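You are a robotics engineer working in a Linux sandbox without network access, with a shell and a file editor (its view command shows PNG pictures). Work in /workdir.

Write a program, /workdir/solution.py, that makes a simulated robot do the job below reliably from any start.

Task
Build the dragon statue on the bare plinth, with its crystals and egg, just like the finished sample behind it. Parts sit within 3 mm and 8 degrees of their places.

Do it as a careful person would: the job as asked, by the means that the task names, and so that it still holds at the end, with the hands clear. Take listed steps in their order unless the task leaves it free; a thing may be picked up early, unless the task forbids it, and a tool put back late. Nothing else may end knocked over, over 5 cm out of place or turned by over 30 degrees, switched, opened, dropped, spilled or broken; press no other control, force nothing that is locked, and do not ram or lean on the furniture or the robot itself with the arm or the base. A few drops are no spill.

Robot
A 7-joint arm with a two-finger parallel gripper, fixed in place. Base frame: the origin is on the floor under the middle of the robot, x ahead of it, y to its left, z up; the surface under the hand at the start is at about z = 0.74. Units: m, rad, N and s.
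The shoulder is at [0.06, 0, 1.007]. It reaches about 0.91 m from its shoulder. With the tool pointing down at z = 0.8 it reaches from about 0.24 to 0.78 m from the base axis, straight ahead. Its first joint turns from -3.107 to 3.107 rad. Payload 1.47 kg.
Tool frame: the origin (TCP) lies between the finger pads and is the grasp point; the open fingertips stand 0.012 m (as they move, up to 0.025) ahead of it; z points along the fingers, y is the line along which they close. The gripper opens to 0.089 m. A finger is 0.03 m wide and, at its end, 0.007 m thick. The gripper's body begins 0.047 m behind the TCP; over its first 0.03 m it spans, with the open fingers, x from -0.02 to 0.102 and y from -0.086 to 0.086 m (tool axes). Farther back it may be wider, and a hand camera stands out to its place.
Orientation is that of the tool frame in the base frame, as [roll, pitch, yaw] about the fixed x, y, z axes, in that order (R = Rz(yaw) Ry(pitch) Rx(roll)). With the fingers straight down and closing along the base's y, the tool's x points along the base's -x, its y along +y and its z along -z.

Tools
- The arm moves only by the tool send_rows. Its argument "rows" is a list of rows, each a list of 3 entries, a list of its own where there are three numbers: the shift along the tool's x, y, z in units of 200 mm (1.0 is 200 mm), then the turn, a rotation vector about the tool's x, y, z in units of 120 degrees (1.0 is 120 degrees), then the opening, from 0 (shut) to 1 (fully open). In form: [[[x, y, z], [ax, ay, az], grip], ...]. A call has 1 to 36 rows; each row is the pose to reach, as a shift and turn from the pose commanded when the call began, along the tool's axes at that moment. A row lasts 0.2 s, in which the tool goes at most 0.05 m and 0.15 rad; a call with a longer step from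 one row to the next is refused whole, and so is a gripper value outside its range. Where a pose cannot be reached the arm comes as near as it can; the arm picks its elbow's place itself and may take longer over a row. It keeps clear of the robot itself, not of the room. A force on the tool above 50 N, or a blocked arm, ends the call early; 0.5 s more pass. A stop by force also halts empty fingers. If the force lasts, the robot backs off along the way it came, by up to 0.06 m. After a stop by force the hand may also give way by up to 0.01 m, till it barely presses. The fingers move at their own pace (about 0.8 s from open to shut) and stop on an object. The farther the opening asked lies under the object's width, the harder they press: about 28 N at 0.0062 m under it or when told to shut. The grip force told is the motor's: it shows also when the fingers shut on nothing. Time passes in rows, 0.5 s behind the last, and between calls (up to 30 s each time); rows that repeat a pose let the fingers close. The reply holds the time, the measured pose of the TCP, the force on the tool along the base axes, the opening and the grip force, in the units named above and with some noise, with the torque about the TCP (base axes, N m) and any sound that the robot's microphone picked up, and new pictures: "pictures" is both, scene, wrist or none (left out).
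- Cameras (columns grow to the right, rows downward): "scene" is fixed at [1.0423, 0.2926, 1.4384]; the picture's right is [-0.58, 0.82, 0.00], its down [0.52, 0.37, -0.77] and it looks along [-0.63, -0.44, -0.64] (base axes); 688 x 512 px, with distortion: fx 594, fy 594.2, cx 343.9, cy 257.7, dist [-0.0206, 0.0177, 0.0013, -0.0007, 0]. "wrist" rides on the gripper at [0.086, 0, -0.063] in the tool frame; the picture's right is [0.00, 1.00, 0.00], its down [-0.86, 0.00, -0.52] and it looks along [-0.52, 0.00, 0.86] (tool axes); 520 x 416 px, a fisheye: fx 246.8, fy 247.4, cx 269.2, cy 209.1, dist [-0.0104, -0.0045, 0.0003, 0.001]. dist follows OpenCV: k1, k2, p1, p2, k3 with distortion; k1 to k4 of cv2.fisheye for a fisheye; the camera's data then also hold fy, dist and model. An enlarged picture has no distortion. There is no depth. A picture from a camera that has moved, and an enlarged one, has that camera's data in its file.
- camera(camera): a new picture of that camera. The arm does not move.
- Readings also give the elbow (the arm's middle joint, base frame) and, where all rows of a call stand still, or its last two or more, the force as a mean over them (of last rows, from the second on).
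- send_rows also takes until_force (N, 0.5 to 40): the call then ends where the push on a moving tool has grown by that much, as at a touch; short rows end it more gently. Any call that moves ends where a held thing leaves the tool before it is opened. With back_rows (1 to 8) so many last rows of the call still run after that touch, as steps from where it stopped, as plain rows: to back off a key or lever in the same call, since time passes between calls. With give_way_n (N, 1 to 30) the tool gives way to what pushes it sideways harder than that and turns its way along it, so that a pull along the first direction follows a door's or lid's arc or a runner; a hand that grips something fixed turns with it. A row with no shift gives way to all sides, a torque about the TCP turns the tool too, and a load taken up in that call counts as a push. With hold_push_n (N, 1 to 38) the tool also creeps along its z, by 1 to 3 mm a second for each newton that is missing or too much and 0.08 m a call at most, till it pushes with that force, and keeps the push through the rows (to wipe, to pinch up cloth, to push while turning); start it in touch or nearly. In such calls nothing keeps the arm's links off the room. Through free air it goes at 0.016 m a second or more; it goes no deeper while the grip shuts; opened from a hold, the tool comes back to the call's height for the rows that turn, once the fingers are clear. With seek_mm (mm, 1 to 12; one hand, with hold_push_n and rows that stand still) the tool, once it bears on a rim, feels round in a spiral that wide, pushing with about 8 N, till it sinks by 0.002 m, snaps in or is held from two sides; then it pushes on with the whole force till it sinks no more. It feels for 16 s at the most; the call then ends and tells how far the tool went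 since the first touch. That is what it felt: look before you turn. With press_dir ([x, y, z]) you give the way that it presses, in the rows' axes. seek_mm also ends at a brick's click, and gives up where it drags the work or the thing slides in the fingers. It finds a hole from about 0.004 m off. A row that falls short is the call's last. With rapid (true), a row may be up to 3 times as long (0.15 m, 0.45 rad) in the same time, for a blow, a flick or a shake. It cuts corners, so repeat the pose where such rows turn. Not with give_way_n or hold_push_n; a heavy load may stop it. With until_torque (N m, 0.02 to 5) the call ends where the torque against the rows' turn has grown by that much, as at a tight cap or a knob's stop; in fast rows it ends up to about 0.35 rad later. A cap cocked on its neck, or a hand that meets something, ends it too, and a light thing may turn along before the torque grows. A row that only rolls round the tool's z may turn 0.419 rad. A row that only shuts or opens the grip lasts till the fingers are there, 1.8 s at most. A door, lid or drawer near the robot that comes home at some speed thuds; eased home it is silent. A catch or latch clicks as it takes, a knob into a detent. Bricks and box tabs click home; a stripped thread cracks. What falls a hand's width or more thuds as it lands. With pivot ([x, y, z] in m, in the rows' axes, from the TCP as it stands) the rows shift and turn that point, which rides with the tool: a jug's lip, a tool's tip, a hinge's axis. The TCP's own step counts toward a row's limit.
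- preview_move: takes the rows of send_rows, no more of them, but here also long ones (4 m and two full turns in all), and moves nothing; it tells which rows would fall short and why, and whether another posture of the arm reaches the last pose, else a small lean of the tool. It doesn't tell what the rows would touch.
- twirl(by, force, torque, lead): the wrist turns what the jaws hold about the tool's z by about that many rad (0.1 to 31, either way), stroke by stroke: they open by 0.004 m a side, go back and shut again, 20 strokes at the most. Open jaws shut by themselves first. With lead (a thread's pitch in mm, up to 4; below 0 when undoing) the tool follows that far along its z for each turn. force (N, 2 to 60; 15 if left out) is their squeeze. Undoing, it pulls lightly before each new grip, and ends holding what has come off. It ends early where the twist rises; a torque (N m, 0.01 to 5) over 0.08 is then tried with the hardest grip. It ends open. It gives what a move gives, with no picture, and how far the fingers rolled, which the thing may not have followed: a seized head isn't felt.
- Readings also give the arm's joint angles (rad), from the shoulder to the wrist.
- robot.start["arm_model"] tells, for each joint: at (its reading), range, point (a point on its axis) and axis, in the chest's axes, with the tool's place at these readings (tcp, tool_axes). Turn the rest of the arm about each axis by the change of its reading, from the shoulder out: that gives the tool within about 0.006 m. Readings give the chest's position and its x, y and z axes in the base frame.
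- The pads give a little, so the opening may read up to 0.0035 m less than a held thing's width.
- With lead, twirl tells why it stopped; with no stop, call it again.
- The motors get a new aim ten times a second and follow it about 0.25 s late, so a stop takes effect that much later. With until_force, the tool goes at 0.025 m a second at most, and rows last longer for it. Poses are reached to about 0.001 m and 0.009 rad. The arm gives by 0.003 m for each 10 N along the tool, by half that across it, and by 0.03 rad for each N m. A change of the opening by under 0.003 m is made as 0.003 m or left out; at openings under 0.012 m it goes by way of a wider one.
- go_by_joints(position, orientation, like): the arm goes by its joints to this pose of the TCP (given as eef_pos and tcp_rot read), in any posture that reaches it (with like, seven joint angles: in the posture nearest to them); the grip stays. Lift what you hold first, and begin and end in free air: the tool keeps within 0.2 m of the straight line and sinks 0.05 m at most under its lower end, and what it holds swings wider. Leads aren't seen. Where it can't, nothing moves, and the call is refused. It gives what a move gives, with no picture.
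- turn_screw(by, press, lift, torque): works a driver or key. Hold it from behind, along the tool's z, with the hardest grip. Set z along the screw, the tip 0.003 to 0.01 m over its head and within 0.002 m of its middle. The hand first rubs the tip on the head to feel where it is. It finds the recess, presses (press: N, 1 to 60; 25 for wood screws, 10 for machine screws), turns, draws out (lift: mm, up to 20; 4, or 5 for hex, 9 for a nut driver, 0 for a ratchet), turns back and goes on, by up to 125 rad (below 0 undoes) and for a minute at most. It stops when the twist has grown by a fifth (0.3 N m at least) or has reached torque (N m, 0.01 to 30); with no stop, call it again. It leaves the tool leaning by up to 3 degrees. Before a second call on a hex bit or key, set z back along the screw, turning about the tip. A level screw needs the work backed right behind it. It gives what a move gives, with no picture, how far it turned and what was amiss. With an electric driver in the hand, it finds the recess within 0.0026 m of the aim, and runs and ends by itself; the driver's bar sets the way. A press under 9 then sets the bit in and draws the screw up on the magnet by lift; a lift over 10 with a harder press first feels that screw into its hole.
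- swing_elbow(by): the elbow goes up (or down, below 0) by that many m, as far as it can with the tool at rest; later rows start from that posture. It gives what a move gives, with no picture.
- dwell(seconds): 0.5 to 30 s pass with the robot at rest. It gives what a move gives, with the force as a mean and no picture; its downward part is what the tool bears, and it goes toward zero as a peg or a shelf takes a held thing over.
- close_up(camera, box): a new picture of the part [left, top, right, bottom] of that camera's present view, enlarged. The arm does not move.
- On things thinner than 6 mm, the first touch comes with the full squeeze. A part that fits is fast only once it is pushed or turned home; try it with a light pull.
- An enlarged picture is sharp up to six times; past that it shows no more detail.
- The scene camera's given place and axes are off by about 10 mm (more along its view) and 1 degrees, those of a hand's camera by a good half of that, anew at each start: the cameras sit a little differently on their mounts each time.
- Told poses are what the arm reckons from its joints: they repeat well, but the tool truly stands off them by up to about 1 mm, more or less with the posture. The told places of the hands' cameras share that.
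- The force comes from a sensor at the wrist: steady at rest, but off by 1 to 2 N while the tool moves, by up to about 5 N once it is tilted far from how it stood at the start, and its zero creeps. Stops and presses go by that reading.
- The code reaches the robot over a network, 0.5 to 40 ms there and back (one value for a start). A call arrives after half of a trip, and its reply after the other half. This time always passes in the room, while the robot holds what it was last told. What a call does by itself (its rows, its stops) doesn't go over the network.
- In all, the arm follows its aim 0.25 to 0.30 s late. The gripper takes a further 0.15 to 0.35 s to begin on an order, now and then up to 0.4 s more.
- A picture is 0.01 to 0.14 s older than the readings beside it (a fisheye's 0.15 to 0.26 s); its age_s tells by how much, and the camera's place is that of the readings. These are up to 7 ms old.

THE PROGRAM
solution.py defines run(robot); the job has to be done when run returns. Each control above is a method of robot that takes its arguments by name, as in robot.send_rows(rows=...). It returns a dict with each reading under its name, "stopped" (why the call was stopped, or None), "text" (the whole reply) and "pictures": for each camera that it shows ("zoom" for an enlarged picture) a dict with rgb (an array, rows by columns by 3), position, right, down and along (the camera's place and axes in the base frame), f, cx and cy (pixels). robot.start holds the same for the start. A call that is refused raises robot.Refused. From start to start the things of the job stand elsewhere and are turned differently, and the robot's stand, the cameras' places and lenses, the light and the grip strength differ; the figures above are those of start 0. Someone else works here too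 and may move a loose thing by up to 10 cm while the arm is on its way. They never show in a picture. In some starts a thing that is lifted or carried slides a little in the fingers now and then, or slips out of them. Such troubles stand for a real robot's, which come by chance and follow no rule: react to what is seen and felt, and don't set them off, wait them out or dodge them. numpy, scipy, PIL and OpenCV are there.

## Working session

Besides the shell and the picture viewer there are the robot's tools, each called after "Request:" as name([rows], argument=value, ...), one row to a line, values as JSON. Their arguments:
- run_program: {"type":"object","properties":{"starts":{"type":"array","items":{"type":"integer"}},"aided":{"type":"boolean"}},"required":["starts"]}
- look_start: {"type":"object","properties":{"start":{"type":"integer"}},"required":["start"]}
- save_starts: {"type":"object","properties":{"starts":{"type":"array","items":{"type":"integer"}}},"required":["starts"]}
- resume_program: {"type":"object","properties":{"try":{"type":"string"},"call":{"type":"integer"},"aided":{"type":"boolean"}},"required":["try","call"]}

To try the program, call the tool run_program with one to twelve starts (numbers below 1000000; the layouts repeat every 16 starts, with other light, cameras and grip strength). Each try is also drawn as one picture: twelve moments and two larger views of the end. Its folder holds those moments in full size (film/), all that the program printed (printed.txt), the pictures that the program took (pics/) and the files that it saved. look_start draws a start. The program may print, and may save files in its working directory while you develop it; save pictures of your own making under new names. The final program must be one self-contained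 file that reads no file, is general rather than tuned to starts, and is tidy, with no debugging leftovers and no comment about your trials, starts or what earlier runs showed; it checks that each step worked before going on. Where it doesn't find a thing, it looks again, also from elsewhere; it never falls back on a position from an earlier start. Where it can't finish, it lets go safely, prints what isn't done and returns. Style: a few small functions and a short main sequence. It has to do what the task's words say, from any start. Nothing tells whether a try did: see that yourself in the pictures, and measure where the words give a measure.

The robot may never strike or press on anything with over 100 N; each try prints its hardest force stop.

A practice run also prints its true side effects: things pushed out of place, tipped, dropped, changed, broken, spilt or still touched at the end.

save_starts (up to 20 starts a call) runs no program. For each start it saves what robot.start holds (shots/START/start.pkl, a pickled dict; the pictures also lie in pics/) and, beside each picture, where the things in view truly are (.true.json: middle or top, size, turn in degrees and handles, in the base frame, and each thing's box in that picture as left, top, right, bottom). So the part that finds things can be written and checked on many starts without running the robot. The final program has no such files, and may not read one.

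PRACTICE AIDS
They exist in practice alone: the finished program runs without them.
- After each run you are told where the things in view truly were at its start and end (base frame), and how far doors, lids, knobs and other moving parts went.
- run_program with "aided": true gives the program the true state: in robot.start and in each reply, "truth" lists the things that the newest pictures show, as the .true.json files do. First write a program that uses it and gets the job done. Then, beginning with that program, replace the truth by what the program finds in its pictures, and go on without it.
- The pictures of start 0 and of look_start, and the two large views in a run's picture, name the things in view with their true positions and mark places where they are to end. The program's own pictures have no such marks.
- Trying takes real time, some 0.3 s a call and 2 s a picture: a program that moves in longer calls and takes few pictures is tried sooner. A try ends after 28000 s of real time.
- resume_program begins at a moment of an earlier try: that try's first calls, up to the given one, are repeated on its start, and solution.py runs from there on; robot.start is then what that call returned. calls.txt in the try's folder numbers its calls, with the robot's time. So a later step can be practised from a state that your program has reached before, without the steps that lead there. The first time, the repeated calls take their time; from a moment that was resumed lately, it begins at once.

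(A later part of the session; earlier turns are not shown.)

```bash
cd /workdir; cat src/f_arm.py src/g_find.py
```

```text
# ---------------------------------------------------------------- the arm

CAMERA_AT = np.array([0.086, 0, -0.063])
SHORT = "the arm fell short"


def glide(start, goal, step, turn_step):
    """Poses from start to goal, turning the way round that the last joint can take."""
    spin = bearing(goal) - bearing(start) - roll_of(goal) + roll_of(start)
    shift, lean = goal[:3, 3] - start[:3, 3], lean_of(goal) - lean_of(start)
    count = int(np.ceil(max(norm(shift) / step, np.hypot(spin, norm(lean)) / turn_step, 1)))
    return [within_reach(pose(start[:3, 3] + k * shift, lean_of(start) + k * lean) @ hand((0, 0, 0), yaw_of(start) + k * spin))
            for k in np.arange(1, count + 1) / count]


class Arm:
    """Moves the robot by poses in the base frame; `aim` is the pose last commanded."""

    def __init__(self, robot):
        self.robot, self.width = robot, MAX_OPENING
        self.note(robot.start)
        self.aim = self.tcp
        self.hand_camera, self.room_camera = Camera(self, "wrist"), Camera(self, "scene")

    def note(self, reply):
        self.tcp = pose(reply["eef_pos"], Rotation.from_euler("xyz", reply["tcp_rot"]).as_rotvec())
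        self.force, self.opening, self.joints = np.array(reply["ft_force"]), reply["opening"], reply["joint angles"]
        return reply["stopped"]

    def send(self, path, **options):
        steps = [inv(self.aim) @ T for T in path]
        rows = [[(T[:3, 3] / 0.2).tolist(), (turn_of(T) / (120 * DEG)).tolist(), self.width / MAX_OPENING] for T in steps]
        reply = self.robot.send_rows(rows=rows, **options)
        stop = self.note(reply) or (SHORT if "out of reach" in reply["text"] else None)
        way, self.aim = unit(path[-1][:3, 3] - self.aim[:3, 3]), path[-1]
        if stop and "on the row's line" in stop:
            self.aim = shifted(self.aim, way * (way @ (self.tcp - self.aim)[:3, 3]))
        if stop and (apart(self.aim, self.tcp)[0] > 4 * MM or "on the row's line" not in stop):
            self.rest()
            self.aim = self.tcp
        return stop

    def follow(self, path, **options):
        """Goes through the poses; returns why it stopped on the way, if it did."""
        for k in range(0, len(path), 36):
            if stop := self.send(path[k:k + 36], **options):
                return stop
        return None

    def move(self, goal, step=0.035, **options):
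        return self.follow(glide(self.aim, goal, step, 0.1), **options)

    def jump(self, goal):
        goal = within_reach(goal)
        like = [bearing(goal), 0.2, 0.0, 1.7, 0.0, 1.24, np.clip(roll_of(goal), -3, 3)]
        try:
            stop = self.note(self.robot.go_by_joints(position=goal[:3, 3].tolist(), like=np.array(like).tolist(),
                                                     orientation=Rotation.from_matrix(goal[:3, :3]).as_euler("xyz").tolist()))
        except self.robot.Refused:
            return SHORT
        self.aim = self.tcp if stop else goal
        return stop

    def travel(self, goal, scene, load=None):
        """Goes up, across and down to the goal: low by rows where that works, else high by the joints."""
        ceiling = scene.points[:, 2].max() + 0.13 + (0 if load is None else norm(load, axis=1).max())
        twisted = abs(self.joints[2]) > 0.9 or abs(self.joints[6] - roll_of(self.aim)) > 1.2
        steep = max(norm(lean_of(self.aim)), norm(lean_of(goal))) > 32 * DEG and apart(self.aim, goal)[1] > 15 * DEG
        stop = SHORT if load is None and (twisted or steep) else self.follow(self.low_way(goal, scene, load, ceiling))
        return self.high_way(goal, ceiling) if stop == SHORT else stop

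    def high_way(self, goal, ceiling):
        """Goes by the joints to above the goal, or else to an easy pose near there, and on by rows."""
        top = at_height(goal, max(ceiling, goal[2, 3]))
        stop = self.move(at_height(self.aim, max(ceiling, self.aim[2, 3])))
        stop = self.jump(top) if stop in (None, SHORT) else stop
        if stop == SHORT:
            self.jump(upright(SHOULDER * [1, 1, 0], bearing(goal)) @ hand((0.45, 0, top[2, 3]), -roll_of(goal)))
            stop = self.move(top)
        return self.move(goal) if stop in (None, SHORT) else stop

    def low_way(self, goal, scene, load, ceiling):
        """The poses on the lowest way to the goal that clears the scene."""
        steps = (0.04, 0.12) if load is None else (0.03, 0.08)
        for level in np.r_[np.arange(min(self.aim[2, 3], goal[2, 3]), ceiling, 0.015), ceiling]:
            start, end = (at_height(T, max(level, T[2, 3])) for T in (self.aim, goal))
            across = glide(start, end, *steps)
            if all(scene.clearance(T, max(self.width, self.opening), load) > 0.018 for T in across[:-1]):
                break
        return glide(self.aim, start, *steps) + across + glide(end, goal, *steps)

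    def trim(self, goal):
        """Takes out the little by which the tool has come to rest beside the goal."""
        self.rest()
        self.move(shifted(self.aim, (goal - self.tcp)[:3, 3]))
        self.rest()

    def grip(self, width):
        self.width = float(np.clip(width, 0, MAX_OPENING))
        self.send([self.aim])

    def rest(self):
        self.note(self.robot.dwell(seconds=0.5))


class Camera:
    """One of the two cameras; `mount` corrects its told place and `gains` its colour cast."""

    def __init__(self, arm, name):
        self.arm, self.name, self.mount, self.gains = arm, name, np.eye(4), np.ones(3)
        self.first = Picture(arm.robot.start["pictures"][name], arm.tcp, arm.opening, self.mount)

    @property
    def place(self):
        return (self.arm.tcp @ inv(self.first.tcp) if self.name == "wrist" else np.eye(4)) @ self.first.told @ self.mount

    def photograph(self, centre=None, radius=None):
        """A picture with the arm at rest: the whole view, or enlarged round a ball."""
        self.arm.rest()
        box, lens, robot = None, self.first.lens, self.arm.robot
        if centre is not None:
            u = pixels(lens, apply(inv(self.place), centre) + radius * GLOBE)
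            box = np.clip([u.min(0), u.max(0)], 0, lens["rgb"].shape[1::-1]).astype(int)
        if box is None or np.ptp(box, axis=0).min() < 30 or np.ptp(box, axis=0).max() > 330:
            data = robot.camera(camera=self.name)["pictures"][self.name]
        else:
            data = robot.close_up(camera=self.name, box=box.ravel().tolist())["pictures"]["zoom"]
        return Picture(data, self.arm.tcp, self.arm.opening, self.mount, self.gains)


def aimed(target, distance, yaw, tilt, pitch):
    """The pose of the tool in which the hand camera sees the target `pitch` off the fingers' direction."""
    turned = hand((0, 0, 0), yaw, tilt)
    return shifted(turned, target - apply(turned, CAMERA_AT + distance * np.array([-np.sin(pitch), 0, np.cos(pitch)])))


def viewpoints(target, scene, distance, count, worth=lambda T: 1):
    """Poses of the tool from which the hand camera sees the target from well-spread directions."""
    options = []
    for yaw in np.arange(0, 360, 30) * DEG:
        for tilt, pitch in np.radians([(0, 25), (15, 15), (-12, 33), (-25, 33), (28, 10)]):
            for extra in (0, 0.04, 0.08):
                T = aimed(target, distance + extra, yaw, tilt, pitch)
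                if spare_reach(T) > 0 and abs(roll_of(T)) < MAX_ROLL and scene.clearance(T, MAX_OPENING) > 0.025:
                    options.append((T, unit(target - apply(T, CAMERA_AT))))
                    break
    if len(options) <= count:
        return [T for T, _ in options]
    poses, sights = map(np.array, zip(*options))
    values, spread, chosen = np.array([worth(T) for T in poses]), 1 + sights[:, 2] / 2, []
    for _ in range(count):
        chosen.append(np.argmax(values * spread))
        spread = norm(sights[:, None] - sights[chosen], axis=2).min(1)
    return list(poses[chosen])


def tour(arm, scene, poses, centre=None, radius=None):
    """Takes a picture from each of the poses, the nearest first."""
    pictures, arm.width = [], MAX_OPENING
    while poses:
        T = poses.pop(np.argmin([abs(roll_of(T) - roll_of(arm.aim)) + 3 * apart(T, arm.aim)[0] for T in poses]))
        if not arm.travel(T, scene):
            pictures.append(arm.hand_camera.photograph(centre, radius))
    return pictures


# ---------------------------------------------------------------- finding the plinth and the parts

TABLE, STATUE_HEIGHT = 0.74, 0.21
SURE, CERTAIN = 0.55, 0.75
TINTS, UNSEEN = {"red": 0.32, "blue": 0.27, "green": 0.2, "gold": 0.3}, 255
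SKY = Scene(TABLE + STATUE_HEIGHT, {}, {}, np.array([[0.5, 0, TABLE + STATUE_HEIGHT]]))


def seek_plinth(arm, centre, span, yaws, filled=()):
    """Looks for the plinth within `span` of a point and calibrates the hand camera on it; returns its pose, or None."""
    for picture in tour(arm, SKY, [aimed(centre, 0.4, np.arctan2(centre[1], centre[0]), 15 * DEG, 15 * DEG)]):
        _, guess = match_plinth(picture, centre, span, yaws, 3 * MM)
        if len(pictures := tour(arm, SKY, viewpoints(guess[:3, 3], SKY, 0.3, 6), guess[:3, 3], 0.135)) < 3:
            break
        yaws = [yaw for yaw in yaws if abs(np.sin(yaw - heading(guess))) < 0.1]
        _, guess = max((match_plinth(view, guess[:3, 3], 0.03, yaws, 1.5 * MM) for view in pictures), key=lambda match: match[0])
        plinth, mount, share = calibrate(pictures, guess, filled)
        if share > SURE:
            camera = arm.hand_camera
            camera.mount, camera.gains = mount, camera.gains * colour_gains(pictures, plinth)
            return plinth
    return None


def find_plinth(arm):
    """Looks over the table till the bare plinth is found."""
    for x, y in [(0.58, -0.1), (0.56, 0.2), (0.5, -0.4), (0.42, 0.0)]:
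        plinth = seek_plinth(arm, np.array([x, y, TABLE + (BOARD_SIZE[2] + PLINTH_SIZE[2]) * MM]), 0.24, np.arange(0, 360, 5) * DEG)
        if plinth is not None:
            return plinth
    raise Trouble("the bare plinth was not found")


def follow_plinth(arm, scene):
    """The scene with the plinth measured anew, in case it has moved, and with what sits on it."""
    filled = [name for name, part in KIT.items() if scene.seated(part)]
    plinth = seek_plinth(arm, scene.plinth[:3, 3], 0.12, heading(scene.plinth) + np.arange(-45, 46, 5) * DEG, filled)
    if plinth is None:
        return scene
    moved = {name: plinth @ inv(scene.plinth) @ scene.poses[name] for name in filled}
    return replace(scene, poses={**scene.poses, **moved}).with_block("plinth", plinth, PLINTH_SIZE)


def colour_map(picture, scene):
    """For each pixel the number of its colour in TINTS, counted from 1; 0 for none, UNSEEN for what is known already."""
    labels = np.max([number * (tint(picture.rgb, colour) > TINTS[colour]) for number, colour in enumerate(TINTS, 1)], axis=0).astype(np.uint8)
    return np.where(known(picture, scene), UNSEEN, cv2.dilate(labels, np.ones((2, 2))))


def carve(pictures, scene, low, high, pitch):
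    """The lumps of new things in a box of space, as (colour, points): places that show one colour from nearly all sides."""
    maps = [colour_map(picture, scene) for picture in pictures]
    heights = np.arange(low[2], high[2], pitch)
    floor = lattice(low, [*high[:2], low[2]], pitch)[:, :, 0]
    volume = np.zeros((len(heights), *floor.shape[:2]), np.uint8)
    for layer, z in zip(volume, heights - low[2]):
        votes = np.array([cv2.remap(labels, picture.project(floor + z * UP), None, cv2.INTER_NEAREST, borderValue=UNSEEN)
                          for picture, labels in zip(pictures, maps)])
        hits = np.array([(votes == number).sum(0) for number in range(1, len(TINTS) + 1)])
        likely = hits.max(0) >= np.maximum(3, (votes == 0).sum(0))
        against = (votes[:, likely] == 0) & ~np.array([hidden(picture, floor[likely] + z * UP, scene) for picture in pictures])
        layer[likely] = (1 + hits[:, likely].argmax(0)) * (hits[:, likely].max(0) > 3 * against.sum(0))
    lumps = []
    for number, colour in enumerate(TINTS, 1):
        labels, count = ndimage.label(ndimage.binary_dilation(volume == number))
        lumps += [(colour, np.argwhere((labels == k) & (volume == number))[:, [1, 2, 0]] * pitch + low) for k in range(1, count + 1)]
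    return [(colour, points) for colour, points in lumps if len(points) * pitch ** 3 > 1500 * MM ** 3]


def misfit(part, T, lump):
    """How badly the part at T covers the lump."""
    own = apply(T, part.inside)
    return cKDTree(lump).query(DICE.choice(own, 200))[0].mean() + cKDTree(own).query(DICE.choice(lump, 200))[0].mean()


def quarter_turns(T, count=4):
    return [T @ upright((0, 0, 0), k * 90 * DEG) for k in range(count)]


def stand_on(scene, part, lump):
    """The poses in which the part can stand where the lump is, square to the plinth."""
    middle = upright(lump.mean(0), heading(scene.plinth))
    return [at_height(T @ pose(-part.centre_of_mass), scene.stand_top) for T in quarter_turns(middle, 4 // part.symmetry)]


def survey(arm, plinth):
    """The scene with each part on its stand; what stands off the board is clutter."""
    board = plinth @ pose(np.array([*BOARD_MIDDLE, -PLINTH_SIZE[2]]) * MM)
    scene = Scene(board[2, 3] - BOARD_SIZE[2] * MM, {}, {}, np.zeros((0, 3)))
    scene = scene.with_block("board", board, BOARD_SIZE).with_block("plinth", plinth, PLINTH_SIZE)
    pictures, lumps, around = [], [], []
    for x, y, count in [(-0.22, 0.02, 5), (0.22, 0.02, 5), (0.12, -0.22, 2)]:
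        pictures += tour(arm, SKY, viewpoints(apply(plinth, [x, y, 0]), SKY, 0.3, count))
    box = apply(plinth, [[-0.42, -0.38, -0.024], [0.42, 0.22, 0.18]])
    for colour, lump in carve(pictures, scene, box.min(0), box.max(0), 4 * MM):
        (lumps if scene.over_board(lump.mean(0)) else around).append((colour, lump))
    parts = list(KIT.values())
    costs = np.array([[min(misfit(part, T, lump) for T in stand_on(scene, part, lump)) + (colour != part.colour) for colour, lump in lumps]
                      for part in parts])
    for i, k in zip(*linear_sum_assignment(costs)):
        if costs[i, k] < 1:
            T = best_fit(parts[i], stand_on(scene, parts[i], lumps[k][1]), pictures, scene, slack=(20, 20, 1, 0, 0, 0), reaches=(6, 4, 3)).pose
            scene = scene.with_part(parts[i].name, T).with_stand(parts[i], T)
    return scene.with_clutter(*(lump[::3] for _, lump in around))


def refine_plinth(arm, scene):
    """The scene with the bare plinth measured from near by, which also calibrates the hand camera better."""
    centre = scene.plinth[:3, 3]
    plinth, mount, share = calibrate(tour(arm, scene, viewpoints(centre, scene, 0.19, 8), centre, 0.125), scene.plinth)
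    if share < SURE:
        return follow_plinth(arm, scene)
    arm.hand_camera.mount = mount
    return scene.with_block("plinth", plinth, PLINTH_SIZE)


def calibrate_room_camera(arm, scene):
    """Corrects the room camera's told place and its colours on the bare plinth."""
    camera, centre = arm.room_camera, scene.plinth[:3, 3]
    arm.travel(hand(centre + 0.1 * unit((centre - camera.place[:3, 3]) * [1, 1, 0]) + 0.3 * UP, 0), scene)
    for radius in (0.2, 0.135):
        picture = camera.photograph(centre, radius)
        seen, mount, share = calibrate([picture], match_plinth(picture, centre, 0.08, [heading(scene.plinth)], 1.5 * MM)[1])
        if share > SURE:
            camera.mount = inv(picture.told) @ scene.plinth @ inv(seen) @ picture.told @ mount
            camera.gains = camera.gains * colour_gains([picture], seen)


def in_view(points, eye, others):
    """The share of the points that show against no part."""
    centre = points.mean(0)
    sketch = Sketch(eye, centre, norm(points - centre, axis=1).max(), 60)
    sketch.draw_parts(others.poses)
    return 1 - sketch.covered(points).mean()


def look_at(arm, others, points, count, radius=0):
    """Close pictures of the thing that these points lie on, which is at least so large."""
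    scene, centre = others.with_clutter(points), (points.min(0) + points.max(0)) / 2
    radius = norm(points - centre, axis=1).max(initial=radius)
    poses = viewpoints(centre, scene, 0.15 + radius, count, lambda T: 0.1 + in_view(points[::5], apply(T, CAMERA_AT), others))
    return tour(arm, scene, poses, centre, radius + 0.012)


def locate(arm, others, part, guess):
    """Measures the part's pose; unless it was put in its place, each way that its peg can sit is tried."""
    pictures = look_at(arm, others, apply(guess, part.surface), 3)
    ways = 1 if others.with_part(part.name, guess).seated(part) else 4 // part.symmetry
    return best_fit(part, quarter_turns(guess, ways), pictures, others, slack=(20, 20, 20, 15, 15, 5))


def identify(arm, others, part, lump):
    """Measures the pose of a part that lies anyhow where the lump is; looks twice if that is doubtful."""
    best = Fit(pose(lump.mean(0)))
    for _ in range(2):
        if len(pictures := look_at(arm, others, lump, 6, part.radius)) > 2:
            result = wide_fit(part, swarm(part, lump.mean(0), pictures, others), pictures, others)
            best = max(best, result, key=lambda result: result.share)
        if not 0.4 < best.share < CERTAIN:
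            break
        lump = apply(best.pose, part.surface)
    return best


def search(arm, others, part, near):
    """Looks for a lost part near a point, then on and around the board. What stands upright off the board is the sample's."""
    spots = apply(others.plinth, lattice((-0.26, -0.2, 0), (0.26, 0.06, 0), 0.26).reshape(-1, 3))
    for centre in [np.r_[near[:2], spots[0, 2]], *spots[np.argsort(norm(spots - near, axis=1))]]:
        if len(pictures := tour(arm, SKY, viewpoints(centre, SKY, 0.26, 6))) < 3:
            continue
        lumps = carve(pictures, others, np.r_[centre[:2] - 0.18, others.floor + 2 * MM], centre + 0.18, 4 * MM)
        for lump in sorted((lump for colour, lump in lumps if colour == part.colour), key=len, reverse=True)[:3]:
            result = identify(arm, others, part, lump)
            if result.share > SURE and (tilt_of(result.pose) > 8 * DEG or others.over_board(result.pose[:3, 3])):
                return result.pose
    return None


def squared(scene, part, T):
    """The pose, set upright and square to the plinth if the part stands nearly so."""
    askew = wrap(4 * (heading(T) - heading(scene.plinth))) / 4
    if tilt_of(T) > 4 * DEG or (abs(askew) > 8 * DEG and part.symmetry == 1):
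        return T
    return upright(apply(T, part.centre_of_mass), heading(T) - askew) @ pose(-part.centre_of_mass)


def find(arm, scene, part):
    """The scene with the part's pose measured anew, or without the part if it is nowhere to be found."""
    others, last = scene.without(part.name), scene.poses.get(part.name)
    result = Fit(arm.tcp) if last is None else locate(arm, others, part, last)
    T = result.pose if result.share > SURE else search(arm, others, part, result.pose[:3, 3])
    if T is None:
        return others
    if tilt_of(T) < 4 * DEG and abs(T[2, 3] - scene.stand_top) < 2.5 * MM:
        others = others.with_block(part.name, at_height(squared(scene, part, T), scene.stand_top))
    elif tilt_of(T) > 25 * DEG and (gap := others.ground_gap(apply(T, part.solid))) < 2 * MM:
        T = shifted(T, -gap * UP)
    return others.with_part(part.name, T)
```

```bash
cd /workdir; cat src/c_pic.py src/d_plinth.py src/e_fit.py; cat dev/ex13.py dev/ex15.py dev/hooks.py dev/sumy.py
```

```text
# ---------------------------------------------------------------- pictures

DARK = 0.4


class Picture:
    """A picture with the state of the hand; `mount` corrects the camera's told place and `gains` its colour cast."""

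    def __init__(self, data, tcp, opening, mount, gains=1):
        self.lens, self.tcp, self.opening, self.mount = data, tcp, opening, mount
        self.rgb = cv2.GaussianBlur((data["rgb"] * gains).astype(np.float32), (0, 0), 0.8)
        axes = np.column_stack([data["right"], data["down"], data["along"]])
        self.told = pose(data["position"], Rotation.from_matrix(axes).as_rotvec())

    @property
    def camera(self):
        return self.told @ self.mount

    @property
    def eye(self):
        return self.camera[:3, 3]

    def project(self, points):
        return pixels(self.lens, apply(inv(self.camera), points)).astype(np.float32)

    def sample(self, points):
        """The colours at a 2-D array of points; NaN outside the picture."""
        return cv2.remap(self.rgb, self.project(points), None, cv2.INTER_LINEAR, borderValue=(np.nan,) * 3)


def pixels(lens, q):
    """Where points given in the camera's axes show in its picture."""
    if lens.get("model") == "fisheye":
        off = np.maximum(norm(q[..., :2], axis=-1, keepdims=True), 1e-9)
        angle = np.arctan2(off, q[..., 2:])
        flat = q[..., :2] / off * angle * np.polyval([*lens["dist"][::-1], 1], angle ** 2)
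    else:
        flat = q[..., :2] / np.maximum(q[..., 2:], 5 * MM)
    return flat * [lens["f"], lens.get("fy", lens["f"])] + [lens["cx"], lens["cy"]]


def tint(rgb, colour):
    """How much the pixels have this colour: about 0 for grey, 0.5 for the colour in full."""
    r, g, b = np.moveaxis(rgb, -1, 0)
    rg, rb, gb = ((more - less) / (more + less + 12) for more, less in ((r, g), (r, b), (g, b)))
    return np.minimum(*{"red": (rg, rb + 0.1), "green": (-rg, gb + 0.25), "blue": (-rb, 0.25 - rg), "gold": (gb, 0.7 - rg)}[colour])


def find_edges(picture, points, across, reach, colour=None):
    """Seeks an edge from each point along `across`: where the colour or the dark ends, or else the sharpest change.

    Returns the points found and which of them are clear."""
    steps = np.linspace(-reach, reach, 33)
    lines = points[:, None] + steps[:, None] * across[:, None]
    along = unit(np.cross(across, points - picture.eye))[:, None]
    rgb = sum(picture.sample(lines + side * MM * along) for side in (-0.5, 0, 0.5)) / 3
    blur = max(1.5, 0.3 * MM / (steps[1] - steps[0]))

    def slope(values):
        return np.nan_to_num(ndimage.gaussian_filter1d(values, blur, axis=1, order=1, mode="nearest")) * blur * 2.5

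    if colour:
        rise = DARK * np.maximum(slope(np.log(rgb.max(2) + 25)), 0) - slope(tint(rgb, colour))
    else:
        rise = norm(slope(rgb), axis=2) / (np.nan_to_num(rgb).mean((1, 2))[:, None] + 20)
    best = np.clip((rise * (1 - 0.4 * (steps / reach) ** 2)).argmax(1), 1, len(steps) - 2)
    before, peak, after = (rise[np.arange(len(best)), best + k] for k in (-1, 0, 1))
    fine = np.clip(0.5 * (before - after) / np.minimum(before - 2 * peak + after, -1e-9), -1, 1)
    return points + (steps[best] + fine * (steps[1] - steps[0]))[:, None] * across, peak > 0.07


def soften(miss, scale):
    """Residuals for least squares in which outliers weigh little."""
    return np.sign(miss) * np.sqrt(np.log1p((miss / scale) ** 2))


# ---------------------------------------------------------------- the plinth

def square_edges(x, y, length, width, count):
    """Points on the sides of a level rectangle (mm), and their tangents."""
    tangents = np.repeat([[0, 1, 0], [-1, 0, 0], [0, -1, 0], [1, 0, 0]], count, axis=0)
    along = np.tile(np.linspace(-0.3, 0.3, count), 4)[:, None]
    return ((np.cross(tangents, UP) / 2 + tangents * along) * [length, width, 0] + [x, y, 0]) * MM, tangents


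def plinth_sockets(filled=()):
    return [(*part.socket[:2], part.peg_width + 0.3) for part in KIT.values() if part.parent == "plinth" and part.name not in filled]


def match_plinth(picture, centre, span, yaws, pitch):
    """The best match of the bare plinth's top within `span` of `centre`: its score and its pose."""
    def grid(half):
        ticks = np.arange(-round(half / pitch), round(half / pitch) + 1) * pitch
        return np.stack([*np.meshgrid(ticks, ticks), np.zeros((len(ticks),) * 2)], axis=-1)

    def detail(image):
        return image - 0.8 * cv2.GaussianBlur(image, (0, 0), 10 * MM / pitch)

    view = detail(np.log(np.nan_to_num(picture.sample(grid(span + 0.14) + centre).mean(2), nan=60) + 20))
    best = (-1, None)
    for yaw in yaws:
        flat = apply(upright((0, 0, 0), -yaw), grid(0.14))[..., :2] / MM
        top = (abs(flat) < np.array(PLINTH_TOP) / 2).all(2).astype(np.float32)
        for x, y, size in plinth_sockets():
            top[(abs(flat - [x, y]) < size / 2).all(2)] = -0.5
        _, score, _, at = cv2.minMaxLoc(cv2.matchTemplate(view, detail(top), cv2.TM_CCOEFF_NORMED))
        if score > best[0]:
            best = (score, upright(centre + [at[0] * pitch - span, at[1] * pitch - span, 0], yaw))
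    return best


def calibrate(pictures, guess, filled=()):
    """Fits the plinth's pose to its edges, and the camera's mount too while it is bare; also tells the share of edges that agree."""
    edges = [square_edges(0, 0, *PLINTH_TOP, 9)] + [square_edges(x, y, size, size, 3) for x, y, size in plinth_sockets(filled)]
    points, tangents = (np.vstack(group) for group in zip(*edges))
    yaws = heading(guess) + np.arange(-4, 4.1, 1) * DEG
    seen, known = [match_plinth(picture, guess[:3, 3], 0.03, yaws, 1 * MM)[1] for picture in pictures], pictures[0].mount

    def unpack(x):
        return guess @ upright(x[:3], x[3]), known if filled else known @ pose(x[4:7], x[7:])

    def trace(picture, T, reach):
        placed = apply(T, points)
        found, clear = find_edges(picture, placed, unit(np.cross(tangents @ T[:3, :3].T, placed - picture.eye)), reach)
        return apply(inv(picture.camera), found), clear

    def errors(x):
        plinth, mount = unpack(x)
        cameras = [inv(plinth) @ picture.told @ mount for picture in pictures]
        return np.array([(unit(np.cross(tangents, ray @ C[:3, :3].T)) * (C[:3, 3] - points)).sum(1) for C, ray in zip(cameras, rays)])

    x = np.zeros(10)
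    for reach in (4 * MM, 2 * MM, 1.2 * MM):
        rays, clear = map(np.array, zip(*[trace(picture, T, reach) for picture, T in zip(pictures, seen)]))
        for scale in (10 * MM, reach / 5):
            x = least_squares(lambda x: soften(errors(x)[clear], scale), x, x_scale=0.01).x
        plinth, mount = unpack(x)
        seen = [plinth] * len(pictures)
        for picture in pictures:
            picture.mount = mount
    return plinth, mount, (clear & (abs(errors(x)) < 0.6 * MM)).mean()


def colour_gains(pictures, plinth):
    """The gains that make the plinth's top grey."""
    top = apply(plinth, lattice((-0.09, -0.05, 0), (0.09, 0.05, 0), 0.01)[:, :, 0])
    grey = np.nanmedian([picture.sample(top) for picture in pictures], axis=(0, 1, 2))
    return grey.mean() / grey


# ---------------------------------------------------------------- fitting a part's outline to pictures

def hidden(picture, points, scene):
    """Which points show against the hand or lie behind a block."""
    behind = np.zeros(len(points), bool)
    for (T, boxes), depth in [((picture.tcp, gripper_boxes(picture.opening)), np.inf), *((block, 1) for block in scene.blocks.values())]:
        eye = apply(inv(T), picture.eye)
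        hits = (boxes[:, :, None] - eye) / (apply(inv(T), points) - eye + 1e-12)
        enter, leave = hits.min(1).max(2), hits.max(1).min(2)
        behind |= ((0 < enter) & (enter < np.minimum(leave, depth))).any(0)
    return behind


class Sketch:
    """A small flat view from an eye toward a point, in which parts are drawn."""

    def __init__(self, eye, centre, radius, size):
        self.camera = pose(eye, Rotation.align_vectors([unit(centre - eye)], [UP])[0].as_rotvec())
        self.lens = {"f": size / 2 * norm(centre - eye) / radius, "cx": size / 2, "cy": size / 2}
        self.mask = np.zeros((size, size), np.uint8)

    def flat(self, points):
        return pixels(self.lens, apply(inv(self.camera), points)).astype(np.float32)

    def draw(self, points, value=1):
        """Fills the convex hull of the points, and returns its corners in turn."""
        u = self.flat(points)
        ring = cv2.convexHull(u, returnPoints=False)[:, 0]
        cv2.fillConvexPoly(self.mask, (u[ring] * 8).astype(np.int32), value, shift=3)
        return ring

    def draw_parts(self, poses, value=1):
        for name, T in poses.items():
            part = KIT[name]
            u = self.flat(apply(T, part.corners[::7]))
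            if (u.max(0) > 0).all() and (u.min(0) < len(self.mask)).all():
                for piece in part.pieces:
                    self.draw(apply(T, piece), value)

    def covered(self, points):
        u = np.clip(self.flat(points).round().astype(int), 0, len(self.mask) - 1)
        return self.mask[u[:, 1], u[:, 0]] > 0

    def trace(self, pieces, T):
        """Draws the pieces, and returns points all round each of them and the outward directions there."""
        points, tangents, eye = [], [], self.camera[:3, 3]
        for piece in pieces:
            piece = apply(T, piece)
            ring = piece[self.draw(piece)]
            sides = np.roll(ring, -1, axis=0) - ring
            lengths = norm(np.cross(sides, unit(ring - eye)), axis=1)
            ticks = np.arange(0, lengths.sum(), 1.5 * MM)
            k = np.searchsorted(lengths.cumsum(), ticks, side="right")
            points.append(ring[k] + sides[k] * (1 - (lengths.cumsum()[k] - ticks) / lengths[k])[:, None])
            tangents.append(sides[k])
        return np.vstack(points), unit(np.cross(np.vstack(tangents), np.vstack(points) - eye))


def contours(part, T, picture, scene, margin):
    """The visible edges of the skin, the peg and the sockets, as (points, directions across, colour within)."""
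    sketch = Sketch(picture.eye, apply(T, part.middle), 1.5 * part.radius + margin, 600)
    sketch.draw_parts(scene.poses)
    for piece in part.trim:
        sketch.draw(apply(T, piece))
    for pieces, colour in ((part.skin, part.colour), (part.peg, None)):
        points, across = sketch.trace(pieces, T)
        keep = np.isfinite(picture.sample(points[None])[0, :, 0])
        for out in (0.8 * MM, margin):
            keep &= ~sketch.covered(points + out * across)
        for out in (-1 * MM, margin):
            keep &= ~hidden(picture, points + out * across, scene)
        yield points[keep], across[keep], colour
    yield *socket_rims(part, T, picture, scene), None


def socket_rims(part, T, picture, scene):
    """Points on the visible rims of the part's sockets, and the directions across them."""
    points, tangents = np.zeros((2, 0, 3))
    for child in KIT.values():
        if child.parent == part.name and unit(apply(inv(T), picture.eye) - np.array(child.socket) * MM)[2] > 0.3:
            rim, along = square_edges(*child.socket[:2], *[child.peg_width + 0.3] * 2, 4)
            points, tangents = np.vstack([points, apply(T, rim + child.socket[2] * MM * UP)]), np.vstack([tangents, along @ T[:3, :3].T])
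    if not len(points):
        return points, tangents
    sketch = Sketch(picture.eye, apply(T, part.middle), 1.5 * part.radius, 200)
    sketch.draw_parts({name: P for name, P in scene.poses.items() if name != part.parent})
    keep = ~sketch.covered(points) & ~hidden(picture, points, scene) & np.isfinite(picture.sample(points[None])[0, :, 0])
    return points[keep], unit(np.cross(tangents, points - picture.eye))[keep]


@dataclass
class Fit:
    """A pose, and how many points of the outline agree with the pictures and how many don't."""
    pose: np.ndarray
    hits: int = 0
    misses: int = 0

    @property
    def share(self):
        return self.hits / (self.hits + self.misses + 10)

    @property
    def score(self):
        return self.hits - self.misses / 2


def fit(part, guess, pictures, scene, slack=(30, 30, 30, 30, 30, 30), frame=None, reaches=(8, 5, 3, 2, 1.5), held=False):
    """Refines a part's pose. It is likely to be off by `slack` (mm and degrees), along and about the axes of `frame`.

    A held part's pose is in the tool's frame; a small shift between the camera and the arm is then fitted with it."""
    frame = pose(apply(guess, part.middle)) if frame is None else frame
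    scale = np.r_[slack, [2 * held] * 3] * np.repeat([MM, DEG, MM], 3)

    def placed(x):
        return frame @ pose(*np.split(x * scale, 3)[:2]) @ inv(frame) @ guess

    def errors(x):
        return ((apply(placed(x), local) - found) * across).sum(1) + drift @ (x * scale)[6:]

    x = np.zeros(9)
    for reach in np.array(reaches) * MM:
        edges = []
        for picture in pictures:
            base = picture.tcp if held else np.eye(4)
            T = shifted(base @ placed(x), (x * scale)[6:])
            for points, normals, colour in contours(part, T, picture, scene, min(reach, 3 * MM)):
                if len(points):
                    seen, clear = find_edges(picture, points, normals, reach, colour)
                    edges.append((apply(inv(T), points), apply(inv(base), seen), normals @ base[:3, :3], normals, clear))
        if not edges:
            return Fit(guess)
        local, found, across, drift, clear = map(np.concatenate, zip(*edges))
        x = least_squares(lambda x: np.r_[soften(errors(x)[clear], reach / 3), 3 * soften(x, 1)], x, max_nfev=12).x
    good = clear & (abs(errors(x)) < 0.9 * MM)
    return Fit(placed(x), good.sum(), (~good).sum())


def best_fit(part, guesses, pictures, scene, **options):
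    return max((fit(part, T, pictures, scene, **options) for T in guesses), key=lambda result: result.score)


def known(picture, scene):
    """The pixels that show a thing of the scene, or lie outside the lens's circle."""
    mask, u = (picture.rgb.max(2) < 4).astype(np.uint8), picture.project(scene.things).round().astype(int)
    u = u[((u >= 0) & (u < mask.shape[::-1])).all(1)]
    mask[u[:, 1], u[:, 0]] = 1
    return cv2.dilate(mask, np.ones((5, 5))) > 0


def likeness(part, pictures, scene, blur, held=False):
    """A function that tells for many poses how well the part's colour shows inside their outlines and not around them."""
    shades = [np.clip(tint(picture.rgb, part.colour) / 0.4, 0, 1) - 0.4 for picture in pictures]
    shades = [cv2.GaussianBlur(shade * ~known(picture, scene), (0, 0), blur * len(shade)) for picture, shade in zip(pictures, shades)]

    def judge(poses):
        total = 0
        for picture, shade in zip(pictures, shades):
            placed = picture.tcp @ poses if held else poses
            within, around = (apply_each(placed, part.marks + out * MM * part.normals) for out in (-1, 5))
            rim = np.exp(-((around - within) @ unit(picture.eye - within[0, 0]) / (2 * MM)) ** 2)
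            within, around = (cv2.remap(shade, picture.project(points), None, cv2.INTER_LINEAR) for points in (within, around))
            total += within.mean(1) - np.average(around, 1, rim) / 2
        return total

    return judge


def swarm(part, centre, pictures, scene, held=False):
    """Random poses round a point, jostled till they look most like the part; the likeliest come first."""
    poses = pose(DICE.normal(centre, part.radius / 5, (2000, 3)), Rotation.random(2000, DICE).as_rotvec())
    offset = pose(-part.centre_of_mass)
    for stride, rounds, survivors in [(0.3, 25, 600), (0.15, 40, 200), (0.06, 60, 200)]:
        judge = likeness(part, pictures, scene, 0.12 * stride, held)
        scores = judge(poses @ offset)
        for _ in range(rounds):
            shift, turn = DICE.normal(0, stride, (2, len(poses), 3)) * DICE.uniform(0.2, 1, (2, len(poses), 1))
            trials = poses @ pose(0.6 * part.radius * shift, turn)
            better = (marks := judge(trials @ offset)) > scores
            poses[better], scores[better] = trials[better], marks[better]
        poses = poses[np.argsort(-scores)[:survivors]]
    return poses @ offset


def wide_fit(part, guesses, pictures, scene, **options):
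    """The best fit from very many guesses, of which the first that differ are tried."""
    clouds, untried, rough = apply_each(guesses, part.marks[:20]), np.ones(len(guesses), bool), []
    while len(rough) < 24 and untried.any():
        rough.append(fit(part, guesses[untried.argmax()], pictures, scene, reaches=(7, 4), **options))
        untried &= norm(clouds - clouds[untried.argmax()], axis=2).mean(1) > min(7 * MM, part.radius / 6)
    rough.sort(key=lambda result: -result.score)
    return best_fit(part, [result.pose for result in rough[:6]], pictures, scene, reaches=(5, 3, 2, 1.5), **options)


OFFS = {'tail': (-9.4, 17.6, 19.5), 'egg': (0, 0, 11.6), 'short crystal': (0, 0, 13.9), 'tall crystal': (0, 0, 25), 'body': (2.1, 0, 29.4), 'neck': (2.7, 0, 18.1),
        'right wing': (-36.9, -21.6, 42.7), 'left wing': (-36.9, 22, 42.7), 'head': (5.3, 0, 16.1)}
CAP = 3000
def vs(part, T):
    t = STATE['truth'].get(tname(part.name))
    if T is None: return 'None; truth %s' % (t and (np.array(t['centre']) / MM, t['tilt']),)
    s = f'{T[:3,3]/MM} yaw {heading(T)/DEG:.0f} tilt {tilt_of(T)/DEG:.1f}'
    if t: s += f" | err {(apply(T, np.array(OFFS[part.name]) * MM) - t['centre'])/MM} true yaw {t['yaw']} tilt {t['tilt']} age {STATE['t']-t['t']:.0f}"
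    return s
def plain(r): return dict(floor=r.floor, poses=r.poses, blocks=r.blocks, clutter=r.clutter)
def keep(kind, **d):
    STATE['k'] = STATE.get('k', 0) + 1; pickle.dump(dict(d, t=STATE['t'], n=STATE['n'], call=STATE['calls']), open('k%03d_%s.pkl' % (STATE['k'], kind), 'wb')); return 'k%d' % STATE['k']
spy_on('locate', lambda r, arm, others, part, guess: f'{part.name} {r.share:.2f} {vs(part, r.pose)} p{STATE["n"]}')
spy_on('identify', lambda r, arm, others, part, lump: f'{part.name} {r.share:.2f} {vs(part, r.pose)} p{STATE["n"]} ' + keep('identify', others=plain(others), part=part.name, lump=lump, pose=r.pose))
spy_on('survey', lambda r, *a: ' '.join(f"{n}:{norm(apply(T, np.array(OFFS[n]) * MM) - STATE['truth'][tname(n)]['centre'])/MM:.1f}" if tname(n) in STATE['truth'] else n for n, T in r.poses.items()) + f' clutter {len(r.clutter)}')
def show_plan(r, others, part, start, grasps, failed=()):
    k = '' if all(g.risk == 0 for g in grasps) and r and r[1].name == 'goal' else keep('plan', others=plain(others), part=part.name, start=start, choice=r and (r[0].tool, r[0].width, r[1].pose))
    if not r: return 'NONE %s %s' % (failed, k)
    g, pl = r; a = pl.pose @ g.tool
    s = f'{pl.name} cost {pl.cost:.1f} rise {(pl.pose[2,3]-pl.ground)/MM:.0f} lean {norm(lean_of(a))/DEG:.0f} roll {roll_of(a):.1f} width {g.width/MM:.1f} risk {g.risk:.1f} {failed} {k}'
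    if start is not None: s += f' | pick lean {norm(lean_of(start @ g.tool))/DEG:.0f} roll {roll_of(start @ g.tool):.1f} of {len(grasps)}'
    return s
spy_on('plan', show_plan)
spy_on('pick', lambda r, arm, scene, part, grasp: f'{r} opening {arm.opening/MM:.1f} of {grasp.width/MM:.1f} call {STATE["calls"]}')
def show_fit(r, part, grasp, pictures, others):
    d = r.pose @ grasp.tool; tip = np.array([0, 0, -part.peg_length * MM])
    k = keep('hand', others=plain(others), part=part.name, tool=grasp.tool, width=grasp.width, risk=grasp.risk, pose=r.pose, pictures=[p.n for p in pictures])
    return f'{r.share:.2f} {r.hits} tip {(apply(r.pose, tip) - apply(inv(grasp.tool), tip))/MM} turn {turn_of(d)/DEG} open {pictures[-1].opening/MM:.1f} {vs(part, pictures[-1].tcp @ r.pose)} {k}'
spy_on('fit_in_hand', show_fit)
spy_on('see_in_hand', lambda r, *a: r is None and 'GONE')
_fit = fit
def fit(*a, **k):
    r = _fit(*a, **k)
    if STATE.get('inspect'): log('      inspect', a[0].name, '%.2f' % r.share, vs(a[0], r.pose), 'off', (inv(STATE['inspect'].home(a[0])) @ r.pose)[:3, 3] / MM)
    return r
spy_on('sink', lambda r, *a: '%.1f' % (r / MM))
spy_on('plug_in', lambda r, *a: str(r))
spy_on('set_down', lambda r, *a: str(r))
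spy_on('follow_plinth', lambda r, arm, scene: f'moved {(r.plinth - scene.plinth)[:3,3]/MM} {wrap(heading(r.plinth)-heading(scene.plinth))/DEG:.1f}')
_inspect = inspect
def inspect(arm, scene):
    STATE['inspect'] = scene; r = _inspect(arm, scene); STATE['inspect'] = None; log('INSPECT', r); return r
class Capped(Exception): pass
_find = find
def find(arm, scene, part):
    if STATE['t'] > CAP: raise Capped()
    STATE['part'] = part.name
    return _find(arm, scene, part)
_install = install
def install(arm, scene, part):
    log('====', part.name, 'call', STATE.get('calls')); r = _install(arm, scene, part)
    pickle.dump((plain(r), arm.hand_camera.mount, arm.hand_camera.gains, arm.room_camera.mount, arm.room_camera.gains), open('after_%s.pkl' % part.name.replace(' ', '_'), 'wb'))
    if part.name in r.poses:
        d = inv(r.home(part)) @ r.poses[part.name]; log('  seated', r.seated(part), d[:3, 3] / MM, turn_of(d) / DEG, 'call', STATE['calls'])
    else: log('  LOST')
    return r
_run = run
def run(robot):
    try: _run(Spy(robot))
    except Exception: log(traceback.format_exc())
    log('END')
CAP, MOVES = 4200, 5
INJ = {'todo': None, 'count': 0}
def skip_names(rng): return ['body', 'neck'] if rng.random() < 0.5 else ['neck'] if rng.random() < 0.5 else ['body']
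_pick = pick
def pick(arm, scene, part, grasp):
    if INJ['todo'] is None:
        INJ['rng'] = np.random.default_rng(int(abs(arm.room_camera.first.eye[0]) * 1e5)); skip = skip_names(INJ['rng'])
        INJ['todo'] = [n for n in KIT if n not in skip]
    INJ['loose'] = grasp.risk > 0 and (part, scene.poses[part.name])
    r = _pick(arm, scene, part, grasp); INJ['loose'] = None
    INJ['count'] = int(INJ['rng'].choice([2, 2, 3, 5, 6, 6])) if r and part.name in INJ['todo'] else 0
    if INJ['count']: INJ['todo'].remove(part.name)
    return r
_grip = Arm.grip
def grip(self, width):
    if not INJ.get('loose') or width: return _grip(self, width)
    a = self.room_camera.photograph(self.tcp[:3, 3], 0.06).n; _grip(self, width); f = self.force
    b = self.room_camera.photograph(self.tcp[:3, 3], 0.06).n
    log('   closed p%d p%d opening %.1f force' % (a, b, self.opening / MM), f, vs(*INJ['loose']))
Arm.grip = grip
_send2 = Arm.send
def send(self, path, **options):
    if INJ['count'] and holding(self):
        INJ['count'] -= 1
        if not INJ['count']:
            k = int(INJ['rng'].integers(1, len(path) + 1))
            _send2(self, path[:k], **options)
            self.robot.send_rows(rows=[[[0, 0, 0], [0, 0, 0], min(1, (self.opening + 0.006) / MAX_OPENING)]] * 3)
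            _send2(self, [self.aim]); log('INJECT drop', STATE['part'], self.tcp[:3, 3] / MM, 'opening %.1f' % (self.opening / MM), 'call', STATE['calls'])
            return 'dropped'
    return _send2(self, path, **options)
Arm.send = send
def inspect(arm, scene): return []
import pickle, builtins, time, traceback
np.set_printoptions(precision=1, suppress=True, linewidth=200)
STATE = {'n': 0, 'reply': None, 'truth': {}}
def log(*a): builtins.print('%6.1f' % STATE.get('t', 0), *a, file=open('log.txt', 'a'))
def tname(n): return {'left wing': 'left dragon wing', 'right wing': 'right dragon wing'}.get(n, n if 'crystal' in n else 'dragon ' + n)
class Spy:
    def __init__(self, robot): self._r = robot
    def __getattr__(self, k):
        v = getattr(self._r, k)
        if k in ('start', 'Refused'): return v
        def call(**kw):
            try: r = v(**kw)
            except self._r.Refused as e: log('      REFUSED', k, {a: np.round(b, 2).tolist() for a, b in kw.items() if a not in ('rows', 'camera')}, 'q', STATE['reply'].get('joint angles'), str(e)[:300]); raise
            STATE['reply'] = r; STATE['t'] = r.get('t', STATE.get('t', 0)); STATE['calls'] = STATE.get('calls', 0) + 1
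            for t in r.get('truth') or []: STATE['truth'][t['name']] = dict(t, t=STATE['t'])
            if r.get('sound'): log('      SOUND', r['sound'])
            if r.get('stopped') and 'as much as was asked' not in r['stopped']: log('      STOP', k, r['stopped'][:150])
            return r
        return call
_photo = Camera.photograph
def photograph(self, centre=None, radius=None):
    p = _photo(self, centre, radius); STATE['n'] += 1; p.n = STATE['n']
    d = dict(p.lens, tcp=p.tcp, opening=p.opening, mount=p.mount, gains=self.gains, truth=STATE['reply'].get('truth'))
    d['rgb'] = cv2.imencode('.png', d['rgb'])[1]
    pickle.dump(d, open('p%03d.pkl' % STATE['n'], 'wb'))
    return p
Camera.photograph = photograph
def spy_on(name, show):
    f = globals()[name]
    def g(*a, **k):
        t = time.process_time(); r = f(*a, **k); s = show(r, *a, **k)
        if s: log(name, s, '(%.1fs)' % (time.process_time() - t))
        return r
    globals()[name] = g
spy_on('calibrate', lambda r, *a: f'{r[0][:3,3]/MM} {heading(r[0])/DEG:.2f} mount {r[1][:3,3]/MM} {turn_of(r[1])/DEG} share {r[2]:.2f}')
spy_on('match_plinth', lambda r, p, c, span, *a: span > .1 and f'{r[0]:.2f} {r[1][:3,3]/MM} {heading(r[1])/DEG:.1f}')
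_send = Arm.send
def send(self, path, **options):
    before = self.aim; stop = _send(self, path, **options)
    if stop == "the arm fell short":
        r = STATE['reply']
        log('      SHORT', 'from', before[:3, 3] / MM, 'roll %.2f' % roll_of(before), 'goal', path[-1][:3, 3] / MM, 'roll %.2f lean' % roll_of(path[-1]), lean_of(path[-1]) / DEG, 'spare %.0f' % (spare_reach(path[-1]) / MM),
            'at', self.tcp[:3, 3] / MM, 'roll %.2f' % roll_of(self.tcp), r['text'][:700].replace('\n', ' | '))
    return stop
Arm.send = send
"""sumy.py run-glob part[,part]  -> one line per install"""
import sys,glob,re,numpy as np
def vec(s): return np.array(s.split(),float)
for d in sorted(glob.glob('runs/'+sys.argv[1])):
    cur=None; out=[]
    for l in open(d+'/log.txt'):
        w=l.split()
        if len(w)<2: continue
        k=w[1]; e=None
        if k=='====': cur=[d[-3:].strip('t')+' '+' '.join(w[2:-2])+' @'+w[0][:-2]+':']; out.append(cur); continue
        if cur is None: continue
        m=re.search(r'tilt ([\d.]+) \| err \[(.*?)\] true yaw \S+ tilt (\d+)',l)
        bad=m and (np.linalg.norm(vec(m[2]))>4.5 or abs(float(m[1])-float(m[3]))>8)
        sh=re.search(r' (\d\.\d\d) ',l)
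        if k in('locate','identify','fit_in_hand'): e={'l':'L','i':'I','f':'H'}[k[0]]+sh[1][1:]+('t%.0f'%float(m[1]) if m and k!='fit_in_hand' and float(m[1])>5 else '')+('!' if bad else '')
        elif k=='plan':
            m=re.search(r'plan (\w+).*?lean (\d+).*?width (\d+).*?risk (\d+)',l); p=re.search(r'pick lean (\d+)',l)
            e='NONE' if not m else (f'[{m[1]} {p[1]}>{m[2]} w{m[3]} r{m[4]}]' if p and m[4]!='0' else f'[{m[1][0]}]' if p else f'>{m[1][0]}{m[2] if int(m[2])>9 else ""}')
        elif k=='pick': e='P' if w[2]=='True' else 'Px'+w[4]
        elif k=='plug_in': e='in' if w[2]=='True' else 'inX'
        elif k=='set_down': e='down'
        elif k=='INJECT': e='DROP'
        elif k=='see_in_hand': e='GONE'
        elif k in('SHORT','REFUSED'): e=k[:3]
        elif k=='STOP': e='left' if 'left the tool' in l else 'STOP'
        elif k=='seated': e='OK' if w[2]=='True' else 'FAIL'
        elif k in('LOST','Traceback'): e=k
        if e: cur.append(e)
    for c in out:
        if any(n in c[0] for n in sys.argv[2].split(',')) and (len(sys.argv)>3 or len(c)>9 or c[-1]!='OK'):
            s=' '.join(c); print(s.replace('[g] P ','',1) if len(sys.argv)<4 else s)
```

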